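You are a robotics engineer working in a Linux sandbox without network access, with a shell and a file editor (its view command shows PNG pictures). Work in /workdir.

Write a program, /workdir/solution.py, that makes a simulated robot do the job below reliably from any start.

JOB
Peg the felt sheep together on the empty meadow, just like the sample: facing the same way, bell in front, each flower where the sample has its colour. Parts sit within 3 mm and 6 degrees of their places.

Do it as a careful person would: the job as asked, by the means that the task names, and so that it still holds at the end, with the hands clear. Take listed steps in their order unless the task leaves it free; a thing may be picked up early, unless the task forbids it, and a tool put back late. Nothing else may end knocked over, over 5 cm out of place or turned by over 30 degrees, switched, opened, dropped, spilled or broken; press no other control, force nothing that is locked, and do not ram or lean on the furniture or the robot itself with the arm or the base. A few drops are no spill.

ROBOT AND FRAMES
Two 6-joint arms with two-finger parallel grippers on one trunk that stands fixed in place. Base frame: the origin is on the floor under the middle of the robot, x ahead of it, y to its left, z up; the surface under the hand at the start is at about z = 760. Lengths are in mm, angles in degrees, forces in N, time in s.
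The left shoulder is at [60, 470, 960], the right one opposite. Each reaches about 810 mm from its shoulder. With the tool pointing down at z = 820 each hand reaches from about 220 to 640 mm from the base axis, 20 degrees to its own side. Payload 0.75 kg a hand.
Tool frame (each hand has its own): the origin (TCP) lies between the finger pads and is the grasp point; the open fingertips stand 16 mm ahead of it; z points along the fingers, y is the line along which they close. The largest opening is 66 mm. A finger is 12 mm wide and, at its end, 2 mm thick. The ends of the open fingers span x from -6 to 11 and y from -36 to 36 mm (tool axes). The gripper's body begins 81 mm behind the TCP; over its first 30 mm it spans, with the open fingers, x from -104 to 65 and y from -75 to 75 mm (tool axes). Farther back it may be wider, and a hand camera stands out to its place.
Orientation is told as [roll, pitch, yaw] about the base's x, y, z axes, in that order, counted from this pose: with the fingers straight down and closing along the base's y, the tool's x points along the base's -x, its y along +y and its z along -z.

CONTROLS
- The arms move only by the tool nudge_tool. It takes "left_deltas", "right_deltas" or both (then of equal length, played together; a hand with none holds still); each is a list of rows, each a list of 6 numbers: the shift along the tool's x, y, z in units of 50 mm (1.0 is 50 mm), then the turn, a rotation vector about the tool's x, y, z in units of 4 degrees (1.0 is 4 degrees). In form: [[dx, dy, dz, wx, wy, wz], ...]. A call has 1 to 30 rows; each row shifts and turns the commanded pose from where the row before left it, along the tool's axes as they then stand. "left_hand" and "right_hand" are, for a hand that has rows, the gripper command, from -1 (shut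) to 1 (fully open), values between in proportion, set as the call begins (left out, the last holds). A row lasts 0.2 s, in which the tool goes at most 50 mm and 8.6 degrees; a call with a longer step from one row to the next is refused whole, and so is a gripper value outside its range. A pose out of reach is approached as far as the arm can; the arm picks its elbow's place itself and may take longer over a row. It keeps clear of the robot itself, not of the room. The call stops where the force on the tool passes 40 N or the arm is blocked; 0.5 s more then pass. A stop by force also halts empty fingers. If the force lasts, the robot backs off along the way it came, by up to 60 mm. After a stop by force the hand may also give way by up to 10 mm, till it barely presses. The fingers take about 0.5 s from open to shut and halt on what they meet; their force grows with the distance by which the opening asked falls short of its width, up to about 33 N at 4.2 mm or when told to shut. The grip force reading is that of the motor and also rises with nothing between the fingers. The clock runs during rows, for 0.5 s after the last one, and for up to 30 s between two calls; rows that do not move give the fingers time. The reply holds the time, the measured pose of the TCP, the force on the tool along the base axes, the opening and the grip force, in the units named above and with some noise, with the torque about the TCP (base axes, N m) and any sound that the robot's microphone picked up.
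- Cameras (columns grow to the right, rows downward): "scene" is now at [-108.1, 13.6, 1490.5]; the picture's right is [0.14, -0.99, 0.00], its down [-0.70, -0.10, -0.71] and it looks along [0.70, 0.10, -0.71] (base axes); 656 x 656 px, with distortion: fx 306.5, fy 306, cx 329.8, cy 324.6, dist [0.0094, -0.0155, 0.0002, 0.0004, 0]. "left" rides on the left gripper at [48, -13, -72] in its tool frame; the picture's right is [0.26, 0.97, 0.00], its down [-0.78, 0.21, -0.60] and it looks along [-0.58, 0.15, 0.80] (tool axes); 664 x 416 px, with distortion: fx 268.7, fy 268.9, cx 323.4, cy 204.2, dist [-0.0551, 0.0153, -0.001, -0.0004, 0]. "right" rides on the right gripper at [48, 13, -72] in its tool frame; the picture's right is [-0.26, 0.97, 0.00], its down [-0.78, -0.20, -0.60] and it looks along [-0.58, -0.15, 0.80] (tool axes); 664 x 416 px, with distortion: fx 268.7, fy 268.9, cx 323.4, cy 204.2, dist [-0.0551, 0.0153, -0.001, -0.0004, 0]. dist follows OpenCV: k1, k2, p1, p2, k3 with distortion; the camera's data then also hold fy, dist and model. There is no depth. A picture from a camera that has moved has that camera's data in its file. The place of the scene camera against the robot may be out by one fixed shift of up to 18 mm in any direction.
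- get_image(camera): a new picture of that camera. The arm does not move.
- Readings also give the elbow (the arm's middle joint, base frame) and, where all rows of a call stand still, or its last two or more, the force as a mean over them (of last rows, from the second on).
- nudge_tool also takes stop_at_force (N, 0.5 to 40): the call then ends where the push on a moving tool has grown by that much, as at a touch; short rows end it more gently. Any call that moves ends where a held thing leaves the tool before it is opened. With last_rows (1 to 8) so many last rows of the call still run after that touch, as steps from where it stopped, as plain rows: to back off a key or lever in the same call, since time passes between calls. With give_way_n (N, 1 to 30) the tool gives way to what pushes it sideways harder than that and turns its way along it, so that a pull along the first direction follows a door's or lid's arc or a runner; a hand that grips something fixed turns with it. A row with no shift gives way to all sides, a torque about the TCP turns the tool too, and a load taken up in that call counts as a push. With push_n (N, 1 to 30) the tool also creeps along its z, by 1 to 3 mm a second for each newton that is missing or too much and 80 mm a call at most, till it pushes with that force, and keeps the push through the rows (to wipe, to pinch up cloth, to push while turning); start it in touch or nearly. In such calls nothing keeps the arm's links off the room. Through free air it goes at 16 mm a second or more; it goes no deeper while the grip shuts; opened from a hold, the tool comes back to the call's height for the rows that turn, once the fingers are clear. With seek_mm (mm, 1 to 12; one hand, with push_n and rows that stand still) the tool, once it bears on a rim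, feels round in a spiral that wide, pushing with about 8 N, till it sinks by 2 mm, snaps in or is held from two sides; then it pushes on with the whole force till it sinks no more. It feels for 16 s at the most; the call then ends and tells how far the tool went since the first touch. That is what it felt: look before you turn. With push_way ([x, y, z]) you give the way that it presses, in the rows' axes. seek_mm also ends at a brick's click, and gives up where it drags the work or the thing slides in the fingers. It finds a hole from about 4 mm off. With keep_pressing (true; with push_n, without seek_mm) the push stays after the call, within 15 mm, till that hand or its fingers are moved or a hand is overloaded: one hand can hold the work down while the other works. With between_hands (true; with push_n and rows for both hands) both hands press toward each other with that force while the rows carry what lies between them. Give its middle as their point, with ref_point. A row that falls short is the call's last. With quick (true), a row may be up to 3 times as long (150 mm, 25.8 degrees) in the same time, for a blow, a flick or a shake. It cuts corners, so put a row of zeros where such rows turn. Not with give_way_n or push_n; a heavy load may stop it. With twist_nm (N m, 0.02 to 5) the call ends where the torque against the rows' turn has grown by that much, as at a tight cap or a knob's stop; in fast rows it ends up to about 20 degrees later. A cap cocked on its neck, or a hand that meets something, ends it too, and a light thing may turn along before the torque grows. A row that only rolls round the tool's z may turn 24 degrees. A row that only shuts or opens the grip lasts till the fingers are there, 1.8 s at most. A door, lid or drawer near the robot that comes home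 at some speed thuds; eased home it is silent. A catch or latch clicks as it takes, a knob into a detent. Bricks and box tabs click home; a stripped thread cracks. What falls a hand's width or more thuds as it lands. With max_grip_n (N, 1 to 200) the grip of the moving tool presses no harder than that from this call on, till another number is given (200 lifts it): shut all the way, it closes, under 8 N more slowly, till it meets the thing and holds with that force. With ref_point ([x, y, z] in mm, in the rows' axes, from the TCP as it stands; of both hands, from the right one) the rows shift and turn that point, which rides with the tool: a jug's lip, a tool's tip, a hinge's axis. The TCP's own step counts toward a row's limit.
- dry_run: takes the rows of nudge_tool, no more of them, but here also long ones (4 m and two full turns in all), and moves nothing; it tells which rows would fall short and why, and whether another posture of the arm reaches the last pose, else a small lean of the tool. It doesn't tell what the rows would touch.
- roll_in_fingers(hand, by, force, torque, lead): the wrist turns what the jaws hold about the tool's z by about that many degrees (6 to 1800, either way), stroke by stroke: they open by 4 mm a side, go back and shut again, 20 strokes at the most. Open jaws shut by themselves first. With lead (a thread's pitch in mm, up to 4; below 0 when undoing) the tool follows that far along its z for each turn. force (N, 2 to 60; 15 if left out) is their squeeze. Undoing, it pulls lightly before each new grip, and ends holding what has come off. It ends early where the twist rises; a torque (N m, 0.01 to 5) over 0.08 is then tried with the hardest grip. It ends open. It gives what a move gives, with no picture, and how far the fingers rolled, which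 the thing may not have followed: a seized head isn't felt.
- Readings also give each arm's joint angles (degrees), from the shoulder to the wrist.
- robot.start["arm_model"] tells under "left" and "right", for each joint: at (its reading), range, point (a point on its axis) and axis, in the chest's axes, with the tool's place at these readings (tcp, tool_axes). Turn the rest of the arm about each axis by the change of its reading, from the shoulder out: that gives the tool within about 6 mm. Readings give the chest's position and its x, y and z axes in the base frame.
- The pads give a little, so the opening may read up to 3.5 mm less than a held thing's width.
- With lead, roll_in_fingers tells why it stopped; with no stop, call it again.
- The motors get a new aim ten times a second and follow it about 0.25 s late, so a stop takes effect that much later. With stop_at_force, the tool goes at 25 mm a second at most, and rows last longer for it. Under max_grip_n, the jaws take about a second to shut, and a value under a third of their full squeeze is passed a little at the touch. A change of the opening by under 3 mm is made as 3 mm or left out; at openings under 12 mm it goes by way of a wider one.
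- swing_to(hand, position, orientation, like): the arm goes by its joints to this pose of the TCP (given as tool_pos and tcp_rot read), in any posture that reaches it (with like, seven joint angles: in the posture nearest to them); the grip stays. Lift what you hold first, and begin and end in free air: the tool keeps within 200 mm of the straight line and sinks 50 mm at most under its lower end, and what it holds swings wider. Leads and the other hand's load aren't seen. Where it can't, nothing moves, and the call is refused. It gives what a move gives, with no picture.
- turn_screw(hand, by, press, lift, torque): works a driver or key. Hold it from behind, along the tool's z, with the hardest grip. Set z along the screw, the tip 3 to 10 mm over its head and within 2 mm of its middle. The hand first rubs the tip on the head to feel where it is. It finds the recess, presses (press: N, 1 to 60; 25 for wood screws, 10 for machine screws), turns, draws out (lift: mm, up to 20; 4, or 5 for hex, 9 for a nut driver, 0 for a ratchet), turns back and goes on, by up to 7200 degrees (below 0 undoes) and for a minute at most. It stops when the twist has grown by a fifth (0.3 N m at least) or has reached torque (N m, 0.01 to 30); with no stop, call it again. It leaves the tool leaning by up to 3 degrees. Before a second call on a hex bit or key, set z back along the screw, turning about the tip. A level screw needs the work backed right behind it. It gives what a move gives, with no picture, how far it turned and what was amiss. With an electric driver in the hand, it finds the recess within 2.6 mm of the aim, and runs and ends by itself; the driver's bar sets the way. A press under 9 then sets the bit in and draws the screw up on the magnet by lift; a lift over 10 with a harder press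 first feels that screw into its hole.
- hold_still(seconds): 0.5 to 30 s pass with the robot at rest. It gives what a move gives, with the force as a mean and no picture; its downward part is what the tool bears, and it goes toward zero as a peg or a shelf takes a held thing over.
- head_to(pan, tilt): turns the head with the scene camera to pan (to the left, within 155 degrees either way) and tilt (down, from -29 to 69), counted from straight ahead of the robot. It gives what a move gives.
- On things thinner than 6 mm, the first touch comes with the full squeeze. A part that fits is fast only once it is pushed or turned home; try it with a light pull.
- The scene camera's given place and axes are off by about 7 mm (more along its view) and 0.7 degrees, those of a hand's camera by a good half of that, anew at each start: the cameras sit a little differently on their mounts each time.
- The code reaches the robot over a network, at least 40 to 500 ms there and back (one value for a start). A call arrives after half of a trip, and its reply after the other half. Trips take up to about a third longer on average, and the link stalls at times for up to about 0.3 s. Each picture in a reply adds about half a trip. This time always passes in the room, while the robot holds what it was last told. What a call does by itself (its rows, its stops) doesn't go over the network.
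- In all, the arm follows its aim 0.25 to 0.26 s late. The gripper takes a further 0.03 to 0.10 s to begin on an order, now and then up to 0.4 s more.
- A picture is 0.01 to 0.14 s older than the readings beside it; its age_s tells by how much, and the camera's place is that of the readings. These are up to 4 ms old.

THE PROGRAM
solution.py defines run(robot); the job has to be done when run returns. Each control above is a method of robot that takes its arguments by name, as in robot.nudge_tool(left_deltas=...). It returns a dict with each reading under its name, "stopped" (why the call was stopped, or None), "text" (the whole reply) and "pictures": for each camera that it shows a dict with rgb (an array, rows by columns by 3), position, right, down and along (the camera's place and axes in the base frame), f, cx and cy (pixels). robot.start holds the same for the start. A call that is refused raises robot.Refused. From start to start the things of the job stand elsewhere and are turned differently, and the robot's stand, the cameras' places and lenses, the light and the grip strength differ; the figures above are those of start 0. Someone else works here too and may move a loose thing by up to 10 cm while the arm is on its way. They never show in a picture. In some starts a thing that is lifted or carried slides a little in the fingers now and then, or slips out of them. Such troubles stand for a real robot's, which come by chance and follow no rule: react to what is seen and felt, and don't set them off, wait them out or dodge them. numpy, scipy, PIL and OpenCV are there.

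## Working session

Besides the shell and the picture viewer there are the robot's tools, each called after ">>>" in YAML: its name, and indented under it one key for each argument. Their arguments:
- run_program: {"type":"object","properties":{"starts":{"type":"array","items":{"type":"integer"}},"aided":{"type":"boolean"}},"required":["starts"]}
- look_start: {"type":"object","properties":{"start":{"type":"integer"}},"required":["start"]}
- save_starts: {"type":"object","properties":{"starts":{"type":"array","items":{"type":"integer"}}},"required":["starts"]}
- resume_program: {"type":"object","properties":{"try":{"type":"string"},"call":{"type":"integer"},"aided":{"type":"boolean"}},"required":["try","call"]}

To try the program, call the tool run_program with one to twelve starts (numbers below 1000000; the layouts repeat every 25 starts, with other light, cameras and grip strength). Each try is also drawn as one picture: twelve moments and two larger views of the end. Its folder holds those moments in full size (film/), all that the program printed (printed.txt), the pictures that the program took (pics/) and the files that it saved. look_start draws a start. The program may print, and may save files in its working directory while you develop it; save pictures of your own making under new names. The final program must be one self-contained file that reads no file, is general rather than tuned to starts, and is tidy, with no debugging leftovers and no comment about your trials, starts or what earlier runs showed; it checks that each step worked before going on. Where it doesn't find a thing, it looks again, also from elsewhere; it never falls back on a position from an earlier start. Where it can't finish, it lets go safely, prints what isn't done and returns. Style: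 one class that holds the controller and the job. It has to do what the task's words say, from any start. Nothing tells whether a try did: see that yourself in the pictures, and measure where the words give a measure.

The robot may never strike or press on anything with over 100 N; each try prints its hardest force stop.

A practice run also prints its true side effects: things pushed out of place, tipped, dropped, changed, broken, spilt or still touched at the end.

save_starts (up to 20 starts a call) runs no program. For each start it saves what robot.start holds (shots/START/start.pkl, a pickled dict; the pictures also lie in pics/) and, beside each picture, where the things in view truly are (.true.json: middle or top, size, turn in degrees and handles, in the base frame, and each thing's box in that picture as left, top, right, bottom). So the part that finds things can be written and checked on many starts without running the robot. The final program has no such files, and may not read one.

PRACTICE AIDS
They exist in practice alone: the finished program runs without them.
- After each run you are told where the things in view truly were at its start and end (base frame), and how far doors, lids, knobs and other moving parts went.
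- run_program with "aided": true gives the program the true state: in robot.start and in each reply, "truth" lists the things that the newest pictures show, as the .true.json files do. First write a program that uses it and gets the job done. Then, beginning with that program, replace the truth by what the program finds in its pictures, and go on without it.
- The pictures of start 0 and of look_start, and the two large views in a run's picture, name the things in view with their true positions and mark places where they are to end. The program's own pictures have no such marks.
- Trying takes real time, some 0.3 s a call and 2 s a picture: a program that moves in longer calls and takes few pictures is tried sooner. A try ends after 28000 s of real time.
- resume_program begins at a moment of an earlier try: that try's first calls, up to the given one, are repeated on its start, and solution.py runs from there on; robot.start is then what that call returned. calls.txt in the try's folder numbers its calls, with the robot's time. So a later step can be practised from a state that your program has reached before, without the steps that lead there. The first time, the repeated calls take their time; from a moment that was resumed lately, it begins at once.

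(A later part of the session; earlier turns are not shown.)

```bash
cd /workdir; cat src/g_plan.py src/h_job.py
```

```text
    # ------------------------------------------------------------ choosing grasps
    # Tables of costs have one row for each hand and one column for each grasp.

    def reach_cost(self, hand, poses):
        """What it costs to hold the tool at these poses and a little above them; a stretched arm is less steady."""
        costs, lean = np.full(len(poses), np.inf), angle_between(poses[:, :3, 2], np.array(DOWN))
        fair = np.flatnonzero(lean < MOST_LEAN)
        fair = fair[lowest(GRIPPER_BODY, poses[fair]) > TABLE + 5]
        costs[fair] = self.strain(hand, poses[fair]) + (lean[fair] / 50) ** 2 + ramp(lean[fair], 58, MOST_LEAN)
        fair = np.isfinite(costs)
        costs[fair] += (0.5 * self.strain(hand, shift(z=HOVER) @ poses[fair])
                        + 3 * ramp(self.joints_for(hand, poses[fair])[:, 2], 65, 25) ** 2)
        return costs

    def hold_costs(self, land, poses, widths, play=OPEN_PLAY, spare=0.0):
        """What it costs to hold these widths with the tool at these poses, among the things of a relief."""
        costs = np.array([self.reach_cost(hand, poses) for hand in HANDS])
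        fair = np.isfinite(costs).any(0)
        if fair.any():
            costs[:, fair] += room_cost(land, poses[fair], np.broadcast_to(widths, fair.shape)[fair], play, spare)[0]
        return costs

    def seat_costs(self, land, seat, grasps):
        """What it costs to fill a seat with these grasps, for each of the part's symmetries."""
        tools = (seat_pose(seat) @ symmetries(seat.kind)[:, None] @ grasps.pose).reshape(-1, 4, 4)
        keys = tools.reshape(-1, 16) @ np.sqrt(np.arange(2, 18))
        _, first, same = np.unique(keys.round(5), return_index=True, return_inverse=True)
        count = len(grasps.width)
        costs = self.hold_costs(land, tools[first], grasps.width[first % count], RELEASE_PLAY, seat.depth - seat.peck)
        return costs[:, same].reshape(2, -1, count)

    def onward_costs(self, seat, things):
        """What it costs to fill a seat among these things."""
        return self.seat_costs(relief(things), seat, GRASPS[seat.kind]).min(1)

    def own_costs(self, kind):
        """What each grasp of a kind costs by itself; one like a grasp that has failed costs more."""
        grasps = GRASPS[kind]
        return grasps.cost + sum(1.5 * ramp(norm((grasps.pose - pose)[:, :3, 1:3].reshape(-1, 6)), 0.6, 0.2)
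                                 for failed, pose in self.failures if failed == kind)

    def pick_costs(self, part, also=()):
        """What it costs to take a part."""
        land, grasps = relief(self.without(part) + list(also)), GRASPS[part.kind]
        return self.hold_costs(land, part.pose @ grasps.pose, grasps.width) + self.own_costs(part.kind)

    def order_of(self, seats, earlier):
        """An order for the seats of a stage in which those filled first are least in the way."""
        def cost_as_last(seat):
            others = [stand_in(other) for other in earlier + seats if other is not seat]
            return np.min(self.onward_costs(seat, self.built + others) + GRASPS[seat.kind].cost) + 0.5 * (seat.kind in COLOURS)

        seats, order = list(seats), []
        while len(seats) > 1:
            order.insert(0, min(seats, key=cost_as_last))
            seats.remove(order[0])
        return seats + order

    def free_spots(self, things, count=8):
        """Places on the table, well apart, that are far from these things and near the robot."""
        table = ConvexHull(self.table).equations
        grid = np.stack(np.meshgrid(np.arange(240, 660, 15), np.arange(-330, 330, 15)), -1).reshape(-1, 2)
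        grid = grid[(grid @ table[:, :2].T + table[:, 2]).max(1) < -5]
        room = KDTree(np.concatenate([cloud(thing)[:, :2] for thing in things])).query(grid)[0]
        spots = []
        for spot in grid[np.argsort(0.1 * norm(grid - [360, 0]) - np.minimum(room, 60))]:
            if all(norm(spot - other) > 65 for other in spots):
                spots.append(spot)
        return [np.r_[spot, TABLE] for spot in spots[:count]]

    def rests_for(self, part, things, land):
        """Free places where a part can be put down on its way: poses on the table or the rack, and seats in the rack."""
        kind, info, rack, rests = part.kind, KINDS[part.kind], self.rack.part, []
        spots, points = self.free_spots(things), thinned(SHAPES[kind], 12)
        if rack and kind in ("body", "head", "collar"):
            spots += list(carry(rack.pose, [(x, 0, RACK_TOP) for x in (19, 78, 138)]))
        for tilts, step, cost in ((info.usual * (kind not in PEGGED), 15, 0.0),
                                  (info.fallen * (part.upset or kind == "tuft"), 20, 2.0)):
            for spot in spots:
                rests += [Record(pose=pose, seat=None, cost=cost) for pose in resting(kind, tilts, spot, spot[2], step)
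                          if headroom(land, carry(pose, points))[MARGINS.index(10)] > -10.5]
        holes = RACK_WIDE_HOLES if kind in ("leg", "ear") else RACK_NARROW_HOLES if kind in PEGGED else []
        for hole, yaw in itertools.product(holes if rack else (), range(0, 360, 15)):
            seat = new_seat(kind, self.rack, shift(*hole, RACK_FLOOR + (kind == "ear")) @ turn("z", yaw), 9)
            if all(norm(thing.pose[:2, 3] - seat_pose(seat)[:2, 3]) > 30 for thing in self.loose if thing is not part):
                rests.append(Record(pose=seat_pose(seat), seat=seat, cost=1.0))
        return rests

    def detours(self, part, onward, hop=HOP, also=()):
        """The rests for a part, what it costs to get on from each, and the costs of going by way of the best one.

        The way from a rest may lead over further rests; each time the part is put down costs a hop."""
        things, grasps, own = self.without(part) + list(also), GRASPS[part.kind], self.own_costs(part.kind)
        land = relief(things)
        rests = self.rests_for(part, things, land)
        holds = np.array([self.hold_costs(land, rest.pose @ grasps.pose, grasps.width)
                          for rest in rests]).reshape(-1, *onward.shape)
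        costs = np.full(onward.shape, np.inf)
        for _ in range(3):
            values = (holds + own + np.minimum(onward, costs)).min((1, 2)) + [hop + rest.cost for rest in rests]
            costs = (holds + values[:, None, None]).min(0, initial=np.inf)
        return Record(land=land, rests=rests, values=values, costs=costs)

    def best_rest(self, hand, detours, spare=REST_SPARE):
        """The best place to put down the part in the fingers."""
        part, best = self.arms[hand].holds, Record(cost=np.inf)
        for rest, value in zip(detours.rests, np.minimum(detours.values, 30)):
            turns = symmetries(part.kind) if part.kind in PEGGED else np.eye(4)[None]
            tools = rest.pose @ turns @ inv(part.in_hand)
            costs = self.hold_costs(detours.land, tools, part.width, RELEASE_PLAY, spare)[HANDS.index(hand)] + value
            if costs.min() < best.cost:
                best = Record(cost=costs.min(), rest=rest, symmetry=turns[np.argmin(costs)], land=detours.land)
        return best

    def choose_way(self, seat, onward):
        """The part, the hand and the grasp with which to begin filling a seat."""
        picks = {part: self.pick_costs(part) for part in self.loose if part.kind == seat.kind}
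        hop, ideal = hop_cost(seat), np.min(onward + GRASPS[seat.kind].cost)
        best = min((best_way(part, costs + onward) for part, costs in picks.items()),
                   key=lambda way: way.cost, default=Record(cost=np.inf))
        for part in sorted(picks, key=lambda part: picks[part].min())[:2]:
            if best.cost > hop + 1 + picks[part].min() + ideal:
                detours = self.detours(part, onward, hop)
                best = min(best, best_way(part, picks[part] + detours.costs, detours), key=lambda way: way.cost)
        return best

    def held_way(self, hand, seat, onward, detours):
        """How the part in the fingers goes on: into its seat, or to a rest, with one of its symmetries."""
        part = self.arms[hand].holds
        hold = Record(pose=inv(part.in_hand)[None], width=np.array([part.width]))
        costs = self.seat_costs(relief(self.things), seat, hold)[HANDS.index(hand), :, 0]
        way = Record(cost=costs.min(), rest=Record(seat=seat), symmetry=symmetries(part.kind)[np.argmin(costs)])
        if way.cost > hop_cost(seat) + 3 + np.min(onward + GRASPS[part.kind].cost):
            detours = detours or self.detours(part, onward, hop_cost(seat))
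            way = min(way, self.best_rest(hand, detours), key=lambda way: way.cost)
        return way

    # ------------------------------------------------------------ handling a part

    def above(self, hand, pose, least_lift):
        """The pose, raised till the gripper is clear with its fingers wide open or with what they hold."""
        held = self.arms[hand].holds
        points = np.r_[finger_points(pose, self.arms[hand].opening if held else FULL_OPEN), carry(pose, BODY_POINTS)]
        if held:
            points = np.r_[points, cloud(place(held.shape, pose @ held.in_hand))]
        return shift(z=max(least_lift, -headroom(relief(self.things), points)[MARGINS.index(10 if held else 5.5)])) @ pose

    def spot(self, views, part, doubt, reach):
        """Find a part again near where it was."""
        found = recognise(views, part.shape, [part.pose], self.scene_round(part.pose[:3, 3], part), part.floor, doubt, reach)
        if found.rating < FAINT or found.match < 0.4:
            raise Trouble(f"the {part.kind} part is not where it should be")
        part.pose = found.pose

    def pick(self, way):
        """Take a part, looking at it from afar and from near, and lift it clear."""
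        hand, part, arm = way.hand, way.part, self.arms[way.hand]
        self.last_spot, planned = part.pose[:3, 3], part.pose
        self.travel(hand, self.above(hand, part.pose @ way.pose @ shift(z=-15), HOVER))
        far = self.look(hand)
        self.spot([far], part, (5, 5, 1.5, 2, 2, 6), 14)
        if norm((part.pose - planned)[:3, 3]) > 10:
            return False
        self.grip(hand, way.width + OPEN_PLAY)
        self.straight(hand, withdrawn(part.pose @ way.pose, 14), 8)
        views = [self.look(hand), far]
        self.spot(views[:1], part, (2, 2, 1.5, 1, 1, 3), 4)
        part.doubt = np.array([2, 2, 2.5, 2, 2, 4])
        fit(views, [part], self.scene_round(part.pose[:3, 3], part), (4, 2.5, 2),
            loose_rig(views, part.pose[:3, 3], (0.7, 0.7, 0.7, 0.15, 0.15, 0.15)))
        tool = part.pose @ way.pose
        self.straight(hand, withdrawn(tool, 5), 5, within=3)
        self.edge(hand, np.zeros(3), [withdrawn(tool, 2)[:3, 3], tool[:3, 3]], free=False)
        for _ in range(2):
            miss = (self.tool_at(hand) - tool)[:3, 3]
            if norm(miss) > 1.5:
                self.edge(hand, np.zeros(3), [tool[:3, 3]], free=miss[2] < 4)
        in_hand = inv(self.tool_at(hand)) @ part.pose
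        self.grip(hand, 0, max_grip_n=KINDS[part.kind].squeeze)
        if not 0.4 * way.width < arm.opening < way.width + 4:
            self.release(hand, way.width + OPEN_PLAY)
            raise Trouble(f"the fingers missed the {part.kind} part")
        self.loose.remove(part)
        part.in_hand = shift(y=-carry(in_hand, way.point)[1]) @ in_hand
        part.pivot = inv(part.in_hand) @ shift(*carry(part.in_hand, way.point))
        part.width, part.floor, arm.holds = way.width, -np.inf, part
        if arm.opening < way.width - 2.5:
            part.shape = squashed(part.shape, way.point, way.pose[:3, 1], (arm.opening + 1) / way.width)
        self.straight(hand, shift(z=14) @ self.tool_at(hand), 4, free=False)
        self.straight(hand, self.above(hand, self.tool_at(hand), 16), 8)
        self.check_hold(hand)
        return True

    def check_hold(self, hand):
        """See how the part sits in the fingers, which may have turned it."""
        part, view = self.arms[hand].holds, self.look(hand)
        scene, tries = self.scene_round(part.pose[:3, 3]), []
        for angle in (0, -18, 18):
            trial = place(part.shape, part.pose @ part.pivot @ turn("y", angle) @ inv(part.pivot), (1, 0.5, 1, 4, 8, 4))
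            trial.pivot = part.pivot
            fit([view], [trial], scene, (8, 5, 3, 2))
            tries.append((rate([view], trial, scene) * (0.85 * (trial.count > 40) if angle else 1), trial.pose))
        part.pose = max(tries, key=lambda found: found[0])[1]
        part.in_hand = inv(self.tool_at(hand)) @ part.pose

    def release(self, hand, opening):
        """Open the fingers, draw them up and away, and open them fully."""
        arm = self.arms[hand]
        part, arm.holds = arm.holds, None
        if part:
            part.shape, part.pivot = SHAPES[part.kind], shift(*SHAPES[part.kind][0].centre)
            self.loose.append(part)
        self.grip(hand, opening)
        self.straight(hand, withdrawn(self.tool_at(hand), 14), 4, free=False)
        self.straight(hand, self.above(hand, self.tool_at(hand) @ shift(z=-15), 15), 8)
        self.grip(hand, FULL_OPEN)

    def put_down(self, hand, way):
        """Put the held part into the seat or on the place that a way leads to, and see that it stays there."""
        part = self.arms[hand].holds
        if not np.isfinite(way.cost):
            raise Trouble(f"the {part.kind} part has nowhere to go")
        if way.rest.seat:
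            return self.insert(hand, way.rest.seat, way.symmetry)
        tool, info = way.rest.pose @ way.symmetry @ inv(part.in_hand), KINDS[part.kind]
        self.lay(hand, shift(z=room_cost(way.land, tool, part.width, RELEASE_PLAY)[1]) @ tool)
        self.loose.remove(part)
        middle, view = carry(way.rest.pose, info.middle), self.look(hand)
        for poses in ([way.rest.pose], resting(part.kind, info.usual + info.fallen, middle, self.level_at(middle))):
            found = self.recognise_part([view], part.kind, poses, reach=12)
            if found.rating > SURE:
                return self.loose.append(found)
        raise Trouble(f"the {part.kind} part is not where it was put")

    def lay(self, hand, tool):
        """Bring the tool down to a pose from above and let go."""
        self.last_spot = np.r_[tool[:2, 3], TABLE]
        self.travel(hand, self.above(hand, tool, 25))
        self.straight(hand, shift(z=5) @ tool)
        self.edge(hand, np.zeros(3), [tool[:3, 3] + [0, 0, z] for z in (3, 1, -1)], free=False)
        self.release(hand, self.arms[hand].holds.width + RELEASE_PLAY)

    def group_of(self, seat):
        """The meadow or the rack that a seat belongs to, and all that stands on it."""
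        if seat.base is not self.rack:
            return self.built
        return [self.rack.part] + [part for part in self.loose if self.level_at(part.pose[:3, 3]) == TABLE + RACK_TOP]

    def watch(self, hand, seat, earlier):
        """Set the other hand's camera where it sees the part meet its seat from the side, but not from earlier directions.

        Gives the direction from the seat to that camera."""
        other, side, tip = OTHER[hand], self.tool_at(hand)[:3, 1], carry(self.arms[hand].holds.pose, seat.tip)

        def penalty(back):
            return (2 * (1 - np.abs(back @ side)) + 3 * np.abs(back[:, 2] - 0.4)
                    + sum(2 * ramp(back @ direction, 0.8, 0.97) for direction in earlier))

        sights = np.r_[mouth(seat) + ring(7, z=1, count=6), tip + ring(7, z=4, count=6), [tip + [0, 0, 12]]]
        pose = self.viewpoint(other, sights, 140, penalty, [seat.base.part])
        if pose is not None:
            self.travel(other, pose)
        direction = carry(self.tool_at(other), self.arms[other].mount[:3, 3]) - mouth(seat)
        return direction / norm(direction)

    def measure(self, hand, seat, part):
        """Fit the work, and then a seat's base and the part at it, to the pictures of both hands."""
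        views = [self.look(hand), self.look(OTHER[hand])]
        base, centre, held = seat.base.part, mouth(seat), self.arms[hand].holds
        group = [thing for thing in self.group_of(seat) if thing is not part]
        others = self.scene_round(centre, part, *group)
        base.shape = STANDING_BODY if base.shape is BODY else base.shape
        whole = place(merged(group, group[0].pose), group[0].pose, (4, 4, 3, 1, 1, 2))
        whole.pivot = shift(*carry(inv(whole.pose), centre))
        fit(views, [whole], others + [part], (14, 8, 4), loose_rig(views, centre, (3, 3, 3, 0.4, 0.4, 0.4)))
        if whole.match < 0.25:
            raise Trouble(f"the place of the {part.kind} part is not where it should be")
        move_with(group, whole.pose)
        if base is group[0]:
            base, rest = whole, []
            whole.doubt = np.array([1.5, 1.5, 1.5, 0.5, 0.5, 1])
        else:
            rest = [place(merged([thing for thing in group if thing is not base], whole.pose), whole.pose, [1e-3] * 6)]
            base.doubt = np.array([1.5, 1.5, 0.7, 1.5, 1.5, 2.5])
        if not held:
            part.pose = seat_pose(seat) @ part.on_seat
        part.doubt = np.array([1.5, 0.7, 1.5, 3, 6, 3] if held else [1.5, 1.5, 3, 4, 4, 4])
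        fit(views, [base, part] + rest, others, (12,) * (part.kind == "body") + (8, 5, 3, 2),
            loose_rig(views, centre, (1.5, 1.5, 1.5, 0.3, 0.3, 0.3)))
        move_with(group, whole.pose)
        if part.match < 0.3:
            raise Trouble(f"the {part.kind} part is not seen where it should be")
        if held:
            part.in_hand = inv(self.tool_at(hand)) @ part.pose
        return views

    def tip_offset(self, hand, seat):
        """Where the held part's peg or hole is, from the mouth of its seat."""
        return carry(self.arms[hand].holds.pose, seat.tip) - mouth(seat)

    def rub(self, hand, seat, radius, depth):
        """Press the held part lightly on its seat's mouth and lead it round ever wider loops till it sinks in.

        The arm gives under the push, so each loop is aimed against the drift so far."""
        arm = self.arms[hand]
        tip = carry(arm.holds.in_hand, seat.tip)
        self.edge(hand, tip, [mouth(seat, 2)])
        start, path, aim = arm.joints, [arm.joints], mouth(seat, -depth)
        press = np.r_[np.outer([depth + 1, depth - 1, 0.4 * depth], UP), ring(0.4 * radius, count=4)]
        for offsets in [press] + [ring(share * radius, count=5) for share in (0.7, 0.85, 1.0)]:
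            last, path = path[-1], self.fine_path(hand, tip, aim + np.r_[offsets, np.zeros((2, 3))], start)
            ways = senses(np.vstack([last, path]))
            ways[:, 1] = 1
            self.drive(hand, path + arm.sag + ways * JOINT_FRICTION)
            offset = self.tip_offset(hand, seat)
            if offset[2] < SUNK:
                break
            aim = aim - offset * [0.8, 0.8, 0]
        self.drive(hand, [path[-1] + arm.sag])

    def lower(self, hand, seat, goal):
        """Lower the held part till its peg or hole is this high over its seat's mouth; tells whether it went down."""
        heights = np.linspace(self.tip_offset(hand, seat)[2], goal, int(seat.depth / 2.5) + 1)[1:]
        self.edge(hand, carry(self.arms[hand].holds.in_hand, seat.tip), [mouth(seat, z) for z in heights], free=False)
        return self.tip_offset(hand, seat)[2] < max(goal / 2, -7)

    def insert(self, hand, seat, symmetry):
        """Bring the held part over a seat, rub it in, lower it, let go and see where it is."""
        part, directions = self.arms[hand].holds, []

        def tool(height):
            return shift(z=height) @ seat_pose(seat) @ symmetry @ inv(part.in_hand)

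        self.last_spot = np.r_[mouth(seat)[:2], TABLE]
        self.travel(hand, self.above(hand, tool(seat.depth), 25))
        self.straight(hand, tool(seat.depth + 9))
        for count, (radius, depth) in enumerate(RUBS):
            if count != 1:
                directions.append(self.watch(hand, seat, directions[-2:]))
                self.measure(hand, seat, part)
            cost, short = room_cost(relief(self.things), tool(0), part.width, RELEASE_PLAY, seat.depth - seat.peck + 1)
            if not np.isfinite(cost + self.strain(hand, tool(0), 4)):
                raise Trouble(f"the {part.kind} part sits badly in the fingers")
            self.straight(hand, tool(seat.depth + 4), 3, within=3)
            self.measure(hand, seat, part)
            self.rub(hand, seat, radius, depth)
            self.measure(hand, seat, part)
            if self.tip_offset(hand, seat)[2] < SUNK and self.lower(hand, seat, (short or -1) - seat.depth):
                break
            self.straight(hand, shift(z=5 - min(self.tip_offset(hand, seat)[2], 0)) @ self.tool_at(hand), 3, free=False)
        else:
            raise Trouble(f"the {part.kind} part does not go in")
        self.release(hand, part.width + RELEASE_PLAY)
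        part.pose, part.on_seat, part.floor, part.upset = seat_pose(seat) @ symmetry, symmetry, seat_floor(seat), False
        self.measure(hand, seat, part)
        group = self.group_of(seat)
        level = shift(*group[0].pose[:2, 3], TABLE) @ turn("z", heading(group[0].pose[:2, 0]))
        move_with(group + [part] * (part not in group), level)

    # ------------------------------------------------------------ the job

    def advance(self, seat):
        """Take a part and put it into a seat, or down where it can be taken better."""
        onward = self.onward_costs(seat, self.things)
        way = self.choose_way(seat, onward)
        if not np.isfinite(way.cost):
            raise Trouble(f"no {seat.kind} part is in reach")
        self.failures.append((seat.kind, way.pose))
        if self.pick(way):
            part, then = way.part, self.held_way(way.hand, seat, onward, way.detours)
            self.put_down(way.hand, then)
            if then.rest.seat is seat:
                if part.match < 0.45 or not sits_well(seat, part.pose):
                    raise Trouble(f"the {seat.kind} part does not sit well")
                self.loose.remove(part)
                seat.part = part
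        self.failures.pop()

    def fetch_early(self, part):
        """Bring a part nearer if the growing sheep would stand in the way to it."""
        seat = [seat for seat in self.seats if seat.kind == part.kind][-1]
        sheep, picks = [stand_in(other) for other in self.seats[:self.seats.index(seat)]], self.pick_costs(part)
        if self.pick_costs(part, sheep).min() > picks.min() + 2:
            detours = self.detours(part, self.onward_costs(seat, self.built + sheep), also=sheep)
            way = best_way(part, picks + detours.costs)
            if np.isfinite(way.cost) and self.pick(way):
                self.put_down(way.hand, self.best_rest(way.hand, detours))

    def put_away(self, hand):
        """Put down the held part where it can be taken again, or else anyhow on a free place of the table."""
        part = self.arms[hand].holds
        seat = next(seat for seat in self.seats if seat.kind == part.kind and not seat.part)
        with contextlib.suppress(Trouble):
            self.straight(hand, self.above(hand, self.tool_at(hand), 20), free=False)
            self.check_hold(hand)
            self.put_down(hand, self.best_rest(hand, self.detours(part, self.onward_costs(seat, self.things)), 6.0))
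        for spot, lean in itertools.product(self.free_spots(self.things), (10, 35)):
            if self.arms[hand].holds:
                tool = shift(*spot) @ pointing(heading(spot - self.arms[hand].shoulder), lean)
                low = min(lowest(part.shape, tool @ part.in_hand), lowest(gripper(FULL_OPEN), tool))
                with contextlib.suppress(Trouble):
                    self.lay(hand, shift(z=TABLE + 1 - low) @ tool)

    def let_go(self):
        """Put down what a hand still holds, and leave both hands open and clear."""
        for hand, arm in self.arms.items():
            if arm.holds:
                self.put_away(hand)
            if arm.holds or arm.opening < FULL_OPEN - 3:
                self.release(hand, arm.opening + RELEASE_PLAY)

    def review(self):
        self.let_go()
        self.take_stock(self.overview(self.ground.part.pose[:3, 3], STANCES[:4]))

    def attempt(self, step, *arguments):
        """Do a step; if it does not work, let go and take stock again."""
        for step in [functools.partial(step, *arguments)] + [self.review] * 3:
            try:
                return step()
            except (Trouble, self.robot.Refused) as trouble:
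                print(f"{trouble}; looking again")
        raise Trouble("the arms cannot go on")

    def next_seat(self):
        """The first empty seat that has all that it rests on, and has not been given up."""
        for seat in self.seats:
            needs = RESTS_ON.get(seat.kind, ())
            if not seat.part and seat.base.part and seat.tries < MOST_TRIES and all(
                    other.part for other in self.seats if other.kind in needs):
                return seat
        return None

    def build(self):
        """Find everything, fill one seat after another, and look the sheep over."""
        self.take_stock(self.begin())
        self.seats = []
        for stage in self.stages:
            self.seats += self.order_of(stage, self.seats)
        for part in [part for part in self.loose if part.kind not in RACKED]:
            if part in self.loose:
                self.attempt(self.fetch_early, part)
        while seat := self.next_seat():
            seat.tries += 1
            self.attempt(self.advance, seat)
            if not self.next_seat():
                self.attempt(self.review)

    def work(self):
        """Do the job as far as it goes, take the hands away and tell how it went."""
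        for step in (self.build, self.let_go, lambda: self.park("left"), lambda: self.park("right")):
            try:
                step()
            except (Trouble, self.robot.Refused) as trouble:
                print(trouble)
        missing = [seat.kind for seat in self.seats if not seat.part] if self.seats else ["the whole sheep"]
        print("not done: " + ", ".join(missing) if missing else "the sheep is finished")


def run(robot):
    SheepBuilder(robot).work()
```

```bash
cd /workdir; cat dev/trace.py dev/mk.sh dev/ed.py dev/n1.py dev/lib.py dev/rep.py dev/v1.py; ls dev runs
```

```text
import time,traceback
NOTES=open('notes.txt','w')
def say(*a): print(*a,file=NOTES,flush=True)
def lean(P): return angle_between(P[:3,2],np.array(DOWN))
def hook(name,after=None,before=None):
    old=getattr(SheepBuilder,name)
    def new(b,*a,**k):
        if before: before(b,*a)
        r=old(b,*a,**k)
        if after: after(b,r,*a)
        return r
    setattr(SheepBuilder,name,new)
def _look(b,v,hand): v.index=sum(t.startswith('pic') for t,_ in b.robot.log)-1;b.lastview=v
hook('look',_look)
def T_(b): return f"[t{b.robot.last['t']:.0f} c{len(b.robot.log)}]"
def keep(b):
    r=b.robot;b.robot=None;lv=b.__dict__.pop('lastview',None);s=dumps(b);b.robot=r;b.lastview=lv
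    r.states.append((len(r.log),s))
def _adv(b,seat): keep(b);b.robot.save();say(T_(b),'SEAT',seat.kind,b.seats.index(seat),'try',seat.tries)
hook('advance',before=_adv)
hook('pick',before=lambda b,w:say(T_(b),' pick',w.part.kind,w.hand,f'lean {lean(w.pose):.0f}/{lean(w.part.pose@w.pose):.0f} w {w.width:.1f} cost {w.cost:.1f}','rest' if w.detours else '',w.part.pose[:3,3].round()),after=lambda b,r,w:r or say('  moved'))
_rec=recognise
def recognise(views,shape,poses,scene,*a,**k):
    r=_rec(views,shape,poses,scene,*a,**k);recognise.last=r;return r
_spot=SheepBuilder.spot
def spot(b,views,part,*a):
    p=part.pose
    try: _spot(b,views,part,*a)
    finally:
        f=recognise.last;say(f'  spot r {f.rating:.2f} m {f.match:.2f} n {f.count}',difference(f.pose,p).round(1));snap(b.robot,'spot '+part.kind,views,[f],b.scene_round(p[:3,3],part),(p@part.pivot)[:3,3])
SheepBuilder.spot=spot
def _grip(b,r,hand,opening):
    if opening==0: say(T_(b),'  grip',b.arms[hand].opening,b.robot.last[hand+'_grip_force'],'F',b.robot.last[hand+'_force'],'q',b.arms[hand].joints.round())
    elif abs(b.arms[hand].opening-min(opening,66))>2: say('  open',opening,b.arms[hand].opening)
hook('grip',_grip)
def _hold0(b,hand): b.h0=b.arms[hand].holds.in_hand
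def _hold(b,r,hand):
    p=b.arms[hand].holds;say('  hold',untwist(inv(p.pivot)@inv(b.h0)@p.in_hand@p.pivot).round(1),b.arms[hand].opening);snap(b.robot,'hold '+p.kind,[b.lastview],[p],[],(p.pose@p.pivot)[:3,3])
hook('check_hold',_hold,_hold0)
hook('held_way',lambda b,w,*a:say(f'  onward {w.cost:.1f}',hasattr(w,'land') and (untwist(w.rest.pose).round(),bool(w.rest.seat))))
def _meas0(b,hand,seat,part): b.m0=(seat_pose(seat),getattr(part,'in_hand',None));b.cur=(seat,part)
def truth_of(b,kind): return [(t['centre'],t['yaw'],t['tilt']) for t in (b.robot.truth or []) if kind in t['name']]
def _meas(b,views,hand,seat,part):
    held=b.arms[hand].holds;rel=untwist(inv(seat_pose(seat)@shift(*seat.tip)@shift(z=seat.depth*bool(held)))@part.pose@shift(*seat.tip))
    say(T_(b),f'  meas w {fit0.whole:.2f} m {part.match:.2f} n {part.count} seat',difference(seat_pose(seat),b.m0[0]).round(1),*(['hand',untwist(inv(part.pivot)@inv(b.m0[1])@part.in_hand@part.pivot).round(1)] if held else []),'rel',rel.round(1))
    snap(b.robot,('meas ' if held else 'left ')+part.kind,views,[seat.base.part,part]+[t for t in b.group_of(seat) if t is not seat.base.part and t is not part],[],mouth(seat,8))
hook('measure',_meas,_meas0)
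def _edge(b,r,hand,point,targets,*a):
    say('   edge',(carry(b.tool_at(hand),point)-targets[-1]).round(1),'dz',round(targets[-1][2]-targets[0][2],1),'F',b.robot.last[hand+'_force'])
hook('edge',_edge)
def _rub0(b,*a): b.c0=len(b.robot.log)
hook('rub',lambda b,r,hand,seat,*a:say('   RUB',seat.kind,a,'calls',len(b.robot.log)-b.c0-2,b.tip_offset(hand,seat).round(1),'F',b.robot.last[hand+'_force'],'sag',b.arms[hand].sag.round(1)),_rub0)
hook('insert',lambda b,r,hand,seat,sym:say('  DONE',seat.kind,np.round(seat_error(seat,b.cur[1].pose),1),f'm {b.cur[1].match:.2f}'))
hook('viewpoint',lambda b,r,*a:r is None and say('  NOVIEW'))
hook('lower',lambda b,r,h,s,g:say('   lower',round(g,1),b.tip_offset(h,s).round(1),r))
def _d0(b,*a): b.t0=time.time()
hook('detours',lambda b,r,*a:say(f'  detours {len(r.rests)} best {r.values.min(initial=99):.1f} in {time.time()-b.t0:.0f}s'),_d0)
_fit0=fit
def fit(views,things,others=(),searches=(8,4,2.5,2),rig=None):
    _fit0(views,things,others,searches,rig)
    if searches==(14,8,4): fit0.whole=things[0].match
fit0=Record(whole=0)
hook('let_go',before=lambda b:say(T_(b),'LETGO',{h:(a.opening,bool(a.holds)) for h,a in b.arms.items()}))
def _stock(b,views,*a):
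    say(T_(b),'STOCK',''.join('#' if s.part else '.' for s in b.seats),[(p.kind,round(getattr(p,'rating',0),2)) for p in b.loose if getattr(p,'rating',0)<.5],'missing',[k for k in KINDS if b.wanted(k)>0]);b.robot.save()
hook('take_stock',_stock)
_ti=Trouble.__init__
def _tinit(s,*a): _ti(s,*a);say('TROUBLE',*a)
Trouble.__init__=_tinit
class Quit(BaseException): pass
LIMIT=3
def _att(b,*a):
    if sum(s.tries for s in b.seats)-sum(bool(s.part) for s in b.seats)>LIMIT+4: raise Quit
hook('attempt',before=_att)
_run=run;_print=print
def run(robot):
    global print
    R=Logged(robot);t0=time.time()
    print=lambda *a,**k:_print(*a,**k) if k else _print(*a,file=NOTES,flush=True)
    try: _run(R)
    except Quit: say('QUIT')
    except Exception: say(traceback.format_exc())
    finally: say('END',R.last['t'],time.time()-t0);R.save()
#!/bin/bash
cd /workdir; cat src/*.py dev/logger.py $1 > solution.py; python3 -c "import ast;ast.parse(open('solution.py').read())"
def sub(f,a,b):
    s=open(f).read();assert s.count(a)==1,(f,a,s.count(a));open(f,'w').write(s.replace(a,b))
def between(f,a,b,new):
    s=open(f).read();assert s.count(a)==1,(f,a,s.count(a));i=s.index(a);j=s.index(b,i+1) if b else len(s);open(f,'w').write(s[:i]+new+s[j:])
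A,B,C,E,F,G,H=['/workdir/src/'+n+'.py' for n in 'a_geom b_shapes c_vision e_motion f_survey g_plan h_job'.split()]
import sys,re,glob
for f in sorted(glob.glob(f'/workdir/runs/{sys.argv[1]}*/notes.txt')):
    out=[];rub=0
    for l in open(f):
        if 'SEAT' in l: m=re.match(r'\[t(\d+) c(\d+)\] SEAT (\w+)',l);out.append(f'\n  c{m[2]} {m[3]}' if out and ('!' in out[-1] or 'STOCK' in out[-1]) else f'| c{m[2]} {m[3]}')
        elif ' pick ' in l: m=re.search(r'pick (\w+) (\w+) lean (\S+) w \S+ cost (\S+) (rest)?',l);out.append(f'{m[2][0].upper()}{m[3]}'+(f'~{m[1]}' if m[5] else ''))
        elif 'RUB' in l: out.append('r')
        elif 'DONE' in l: out.append(re.sub(r'\s+',' ',l[l.index('['):l.index(']')+1]))
        elif 'TROUBLE' in l: out.append('!'+l[8:].strip()[:70])
        elif 'moved' in l: out.append('MOVED')
        elif 'STOCK' in l: out.append(l[l.index('STOCK'):].strip().replace("'",''))
        elif 'END' in l or 'QUIT' in l or 'Error' in l or 'finished' in l or 'not done' in l: out.append(l.strip()[:150])
    print(f.split('/')[-2],' '.join(out).replace('r r','rr').replace('r r','rr'))
import sys,pickle,glob,json,time
import numpy as np,cv2
from PIL import Image
np.set_printoptions(precision=2,suppress=True,linewidth=180)
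_src=''.join(open(_f).read() for _f in sorted(glob.glob('/workdir/src/*.py')))
open('/tmp/all_src.py','w').write(_src); exec(compile(_src,'/tmp/all_src.py','exec'))
sys.path.insert(0,'/workdir/dev')
from mont import sheet
def load(run): return pickle.load(open(f'/workdir/runs/{run}/log.pkl','rb'))
class Lazy(dict):
    def __init__(s,p,f): super().__init__(p);s.f=f
    def __missing__(s,k): return np.array(Image.open(s.f))[...,:3]
def shots(run):
    """(tag, camera, picture, last reading)"""
    out=[];last=None;L=load(run)
    F=sorted(glob.glob(f'/workdir/runs/{run}/pics/*.png'),key=lambda f:int(f.split('/')[-1].split('_')[0]));F=F[3:] if F[2].split('/')[-1][:3]==F[0].split('/')[-1][:3] else F
    for t,r in L:
        if t.startswith('pic'):
            (h,p),=r['pictures'].items(); out.append((t[4:],h,Lazy(p,F[len(out)]),last))
        elif 'left_tool_pos' in r: last=r
    return out
def draw(view,things,others=(),zoom=4,size=None,centre=None,label='',search=2.5,flip=True):
    lines=[outline(view,t,list(things)+list(others)+list(getattr(view,'fingers',()))) for t in things]
    allp=np.concatenate([l.pixels for l in lines]+[np.zeros((0,2))])
    if not len(allp): allp=np.array([view.size/2])
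    c=(allp.min(0)+allp.max(0))/2 if centre is None else np.array(centre)
    if size is None: size=np.ptp(allp,axis=0)+30
    size=np.broadcast_to(size,2)
    o=c-size/2
    M=np.array([[zoom,0,-o[0]*zoom],[0,zoom,-o[1]*zoom]])
    im=cv2.warpAffine(np.clip(view.rgb,0,255),M,tuple(int(x) for x in size*zoom),flags=cv2.INTER_CUBIC)
    im=(255*(np.clip(im,0,255)/255)**0.75).astype(np.uint8)
    for l in lines:
        if not len(l.pixels): continue
        off,w=find_edges(view,l,search)
        for p,n,d,k in zip(l.pixels,l.normals,off,w):
            a=((p-o)*zoom*8).astype(int);b=((p+n*d-o)*zoom*8).astype(int)
            if k>0.2: cv2.line(im,tuple(a),tuple(b),(255,255,0),1,cv2.LINE_AA,3)
            cv2.circle(im,tuple(a),8,(0,255,255) if k>0.2 else (255,0,0),-1,cv2.LINE_AA,3)
    if flip: im=im[::-1,::-1].copy()
    cv2.putText(im,label,(3,14),0,0.45,(255,255,255),3);cv2.putText(im,label,(3,14),0,0.45,(0,0,160),1)
    return im
def flat_pts(view,px):
    return cv2.undistortPointsIter(np.asarray(px,float).reshape(-1,1,2),view.lens,view.dist,None,None,(3,20,1e-6)).reshape(-1,2)
def hull_dist(local,pts):
    p=local[:,:2]/local[:,2:]
    r=p[cv2.convexHull((p*1000).astype(np.float32),returnPoints=False)[:,0]]
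    s=np.roll(r,-1,0)-r; n=s[:,::-1]*[1,-1]/norm(s)[:,None]
    return (pts@n.T-np.sum(r*n,1)).max(1)
class Light:
    """stand-in for piece() that skips the hull planes"""
    def __enter__(s):
        g=globals(); s.old=g['piece']; g['piece']=lambda points,*a,**k:Record(points=np.array(points,float),centre=0)
    def __exit__(s,*a): globals()['piece']=s.old
def shape_fit(build,par,sig,views,searches=(6,3,2),verbose=True):
    """build(dict)->list over views of (camera pose,[things],[others]); par: dict name->value(s); sig: dict name->sigma"""
    names=list(sig); sizes=[np.size(par[k]) for k in names]
    x0=np.concatenate([np.ravel(par[k]) for k in names]).astype(float); s0=np.concatenate([np.broadcast_to(np.ravel(sig[k]),n) for k,n in zip(names,sizes)]).astype(float)
    def unpack(x):
        d=dict(par);i=0
        for k,n in zip(names,sizes): d[k]=x[i:i+n].reshape(np.shape(par[k])) if np.ndim(par[k]) else x[i]; i+=n
        return d
    x=x0.copy()
    for search in searches:
        obs=[]
        for vi,(v,(cam,things,others)) in enumerate(zip(views,build(unpack(x)))):
            v.pose=cam
            for ti,t in enumerate(things):
                l=outline(v,t,list(things)+list(others))
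                if not len(l.points): continue
                off,w=find_edges(v,l,search); P=flat_pts(v,l.pixels+l.normals*off[:,None])
                for k in set(l.owner):
                    m=(l.owner==k)&(w>0.2)
                    if m.any(): obs.append((vi,ti,k,P[m],np.sqrt(w[m]*t.shape[k].trust)))
        def res(x,split=False):
            with Light(): B=build(unpack(x))
            ic=[inv(b[0]) for b in B]
            r=[hull_dist(carry(ic[vi]@B[vi][1][ti].pose,B[vi][1][ti].shape[k].points),P)*views[vi].lens[0,0]*w for vi,ti,k,P,w in obs]
            return r if split else np.concatenate(r)
        for it in range(4):
            r=res(x); J=np.stack([(res(x+np.eye(len(x))[i]*0.02)-r)/0.02 for i in range(len(x))],1)
            w=1/(1+(r/max(0.7,search/3/(it+1)))**2)
            N=J.T@(J*w[:,None])+np.diag(s0**-2)
            x=x-np.linalg.solve(N,J.T@(w*r)+(x-x0)/s0**2)
        r=res(x)
        if verbose: print('search',search,'n',len(r),'mad',np.median(np.abs(r)).round(3),'out',(np.abs(r)>1.3).mean().round(3))
    d=unpack(x); B=build(d)
    for v,b in zip(views,B): v.pose=b[0]
    d['_sd']=unpack(np.sqrt(np.diag(np.linalg.inv(N)))); d['_res']=[(o[:3],q) for o,q in zip(obs,res(x,True))]
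    return d,B
def show(d,keys):
    for k in keys: print(' ',k,np.round(d[k],2),'+-',np.round(d['_sd'][k],2))
NOMINAL={'left':twist([48.5,-13,-72.2,-31.2,-24,72.4]),'right':twist([48.5,12.8,-72.8,-25.7,-33.4,100.8])}
def start_of(n): return pickle.load(open(f'/workdir/shots/{n}/start.pkl','rb'))
def truth_of(n): return json.load(open(f'/workdir/shots/{n}/pics/000_scene.true.json'))['things']
exec(open('/workdir/dev/logger.py').read())
def builder5():
    b=SheepBuilder(Record(start=start_of(5))); cal5(b); return b
def views_of(run,b=None,tags=None):
    b=b or builder5(); out=[]
    for t,h,p,r in shots(run):
        if h=='scene' or (tags and t not in tags): continue
        b.note(r); b.robot.get_image=lambda camera:{'pictures':{h:p}}
        v=b.look(h); v.tag=t; out.append(v)
    return out
def tile(v,point,mm=70,px=270,label=''):
    c=project(v,np.array([point],float))[0]; s=mm*268/norm(np.array(point)-v.pose[:3,3]); z=px/s
    up=project(v,np.array([point])+[0,0,5.])[0]-c; ang=np.degrees(np.arctan2(up[0],-up[1]))
    M=cv2.getRotationMatrix2D(tuple(c),ang,z); M[:,2]+=px/2-c
    im=cv2.warpAffine(np.clip(v.rgb,0,255),M,(px,px),flags=cv2.INTER_CUBIC)
    im=(255*(np.clip(im,0,255)/255)**0.7).astype(np.uint8); cv2.putText(im,label,(3,14),0,0.45,(255,255,255),3);cv2.putText(im,label,(3,14),0,0.45,(0,0,160),1)
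    return im,M
def over(v,things,point=None,mm=70,px=270,label='',others=(),search=2.5):
    if point is None: point=carry(things[0].pose,np.mean([p.centre for p in things[0].shape[:2]],0))
    im,M=tile(v,point,mm,px,label)
    for t in things:
        l=outline(v,t,list(things)+list(others)+list(getattr(v,'fingers',())))
        if not len(l.pixels): continue
        off,w=find_edges(v,l,search)
        for p,n,d,k in zip(l.pixels,l.normals,off,w):
            a=((M@np.r_[p,1])*8).astype(int);b=((M@np.r_[p+n*d,1])*8).astype(int)
            if k>0.2: cv2.line(im,tuple(a),tuple(b),(255,255,0),1,cv2.LINE_AA,3)
            cv2.circle(im,tuple(a),8,(0,255,255) if k>0.2 else (255,0,0),-1,cv2.LINE_AA,3)
    return im
def snaps(run,want=lambda tag,index:True):
    S=shots(run);out=[]
    def th(d): t=place(d['shape'],d['pose'],floor=d['floor']);t.kind=d['kind'];return t
    for e in pickle.load(open(f'/workdir/runs/{run}/extra.pkl','rb')):
        tag,vs,things,others,point=e;V=[]
        if not want(tag,vs[0]['index']): continue
        for d in vs:
            v=make_view(S[d['index']][2],d['pose']);v.fingers=[th(f) for f in d['fingers']];v.index=d['index'];V.append(v)
        out.append(Record(tag=tag,views=V,things=[th(t) for t in things],others=[th(t) for t in others],point=point))
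    return out
def snapsheet(S,out='v_a.png',cols=6,mm=70,px=270,raw=False):
    sheet([tile(v,s.point,mm,px,f'{v.index} {s.tag}')[0] if raw else over(v,s.things,s.point,mm,px,f'{v.index} {s.tag}',s.others) for s in S for v in s.views],out,cols)
def replay(run):
    """builder, scene views, hand views of a logged run"""
    L=load(run);st=dict(start_of(5));first=[r for t,r in L if 'left_tool_pos' in r][0]
    b=SheepBuilder(Record(start=st));S=[];V=[]
    for k,(t,h,p,r) in enumerate(shots(run)):
        if h=='scene': S.append(make_view(p,given_camera(p)));continue
        b.note(r);b.robot.get_image=lambda camera:{'pictures':{h:p}};v=b.look(h);v.index=k;V.append(v)
    return b,S,V
exec(open('/workdir/dev/lib.py').read())
class Replay:
    Refused=RuntimeError
    def __init__(s,run,call):
        s.L=load(run);s.k=call;P=iter(shots(run));s.P={k:next(P) for k,(t,r) in enumerate(s.L) if t.startswith('pic')}
    def nudge_tool(s,**k):
        t,r=s.L[s.k]
        if t!='nudge_tool': raise EOFError(f'desync at {s.k}')
        s.k+=1;return r
    def get_image(s,camera):
        while s.k not in s.P: s.k+=1
        t,h,p,r=s.P[s.k];s.k+=1
        if h!=camera: raise EOFError(f'desync pic at {s.k}')
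        return {'pictures':{h:p}}
def state(run,call):
    b=loads(dict(pickle.load(open(f'/workdir/runs/{run}/states.pkl','rb')))[call]);b.robot=Replay(run,call);return b
exec(open('dev/lib.py').read())
S=snaps(sys.argv[1],lambda t,i:eval(sys.argv[2]))
a=int(sys.argv[3]) if len(sys.argv)>3 else 0;b=int(sys.argv[4]) if len(sys.argv)>4 else 999
print(len(S),[(s.tag,s.views[0].index) for s in S[a:b]])
snapsheet(S[a:b],'v_a.png',cols=6,mm=int(sys.argv[5]) if len(sys.argv)>5 else 80,px=250,raw=len(sys.argv)>6)
dev:
b1.py
b2.py
b3.py
base0.py
crop.py
dry.py
e1.py
e10.py
e11.py
e12.py
e2.py
e3.py
e4.py
e5.py
e6.py
e7.py
e8.py
e9.py
ed.py
f1.py
f2.pkl
f2.py
f3.py
f3_body.pkl
f3_collar.pkl
f3_ear.pkl
f3_flower.pkl
f3_head.pkl
f3_leg.pkl
f3_tuft.pkl
f4.py
f5.py
f6.py
fr.py
fr2.py
g1.py
g2.py
g3.py
j1.py
j2.py
j3.py
k1.py
k2.py
k3.py
k4.py
k5.py
k6.py
k7.py
kin.py
lib.py
lib_head.txt
logger.py
mk.sh
mont.py
mv.py
n1.py
p1.py
p2.py
p3.py
p4.py
pl.py
plot.py
pnp.pkl
q1.py
q2.py
q3.py
r1.py
r2.py
r3.py
r4.py
r5.py
r6.py
r7.py
r8.py
rep.py
res.py
s1.py
sl.py
sl2.py
t1.py
t10.py
t11.py
t2.py
t3.py
t4.py
t5.py
t6.py
t7.py
t8.py
t9.py
tr.py
tr2.py
trace.py
v1.py
v2.py
vis0.py

runs:
002_start1
004_start5
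005_start4
005_start5
006_start5
007_start5
008_start5
009_start5
010_start5
011_start5
012_start20
013_start0
013_start1
013_start10
013_start11
013_start2
013_start3
013_start4
013_start5
013_start6
013_start7
013_start8
013_start9
014_start0
014_start2
014_start5
014_start6
015_start0
015_start2
015_start5
015_start6
016_start2
016_start5
017_start0
017_start11
017_start2
017_start4
017_start5
017_start6
018_start0
018_start5
019_start0
019_start11
019_start2
019_start4
019_start5
019_start6
020_start0
021_start0
022_start0
023_start11
023_start12
023_start14
023_start18
023_start2
023_start20
023_start21
023_start22
023_start4
023_start5
023_start6
023_start9
```

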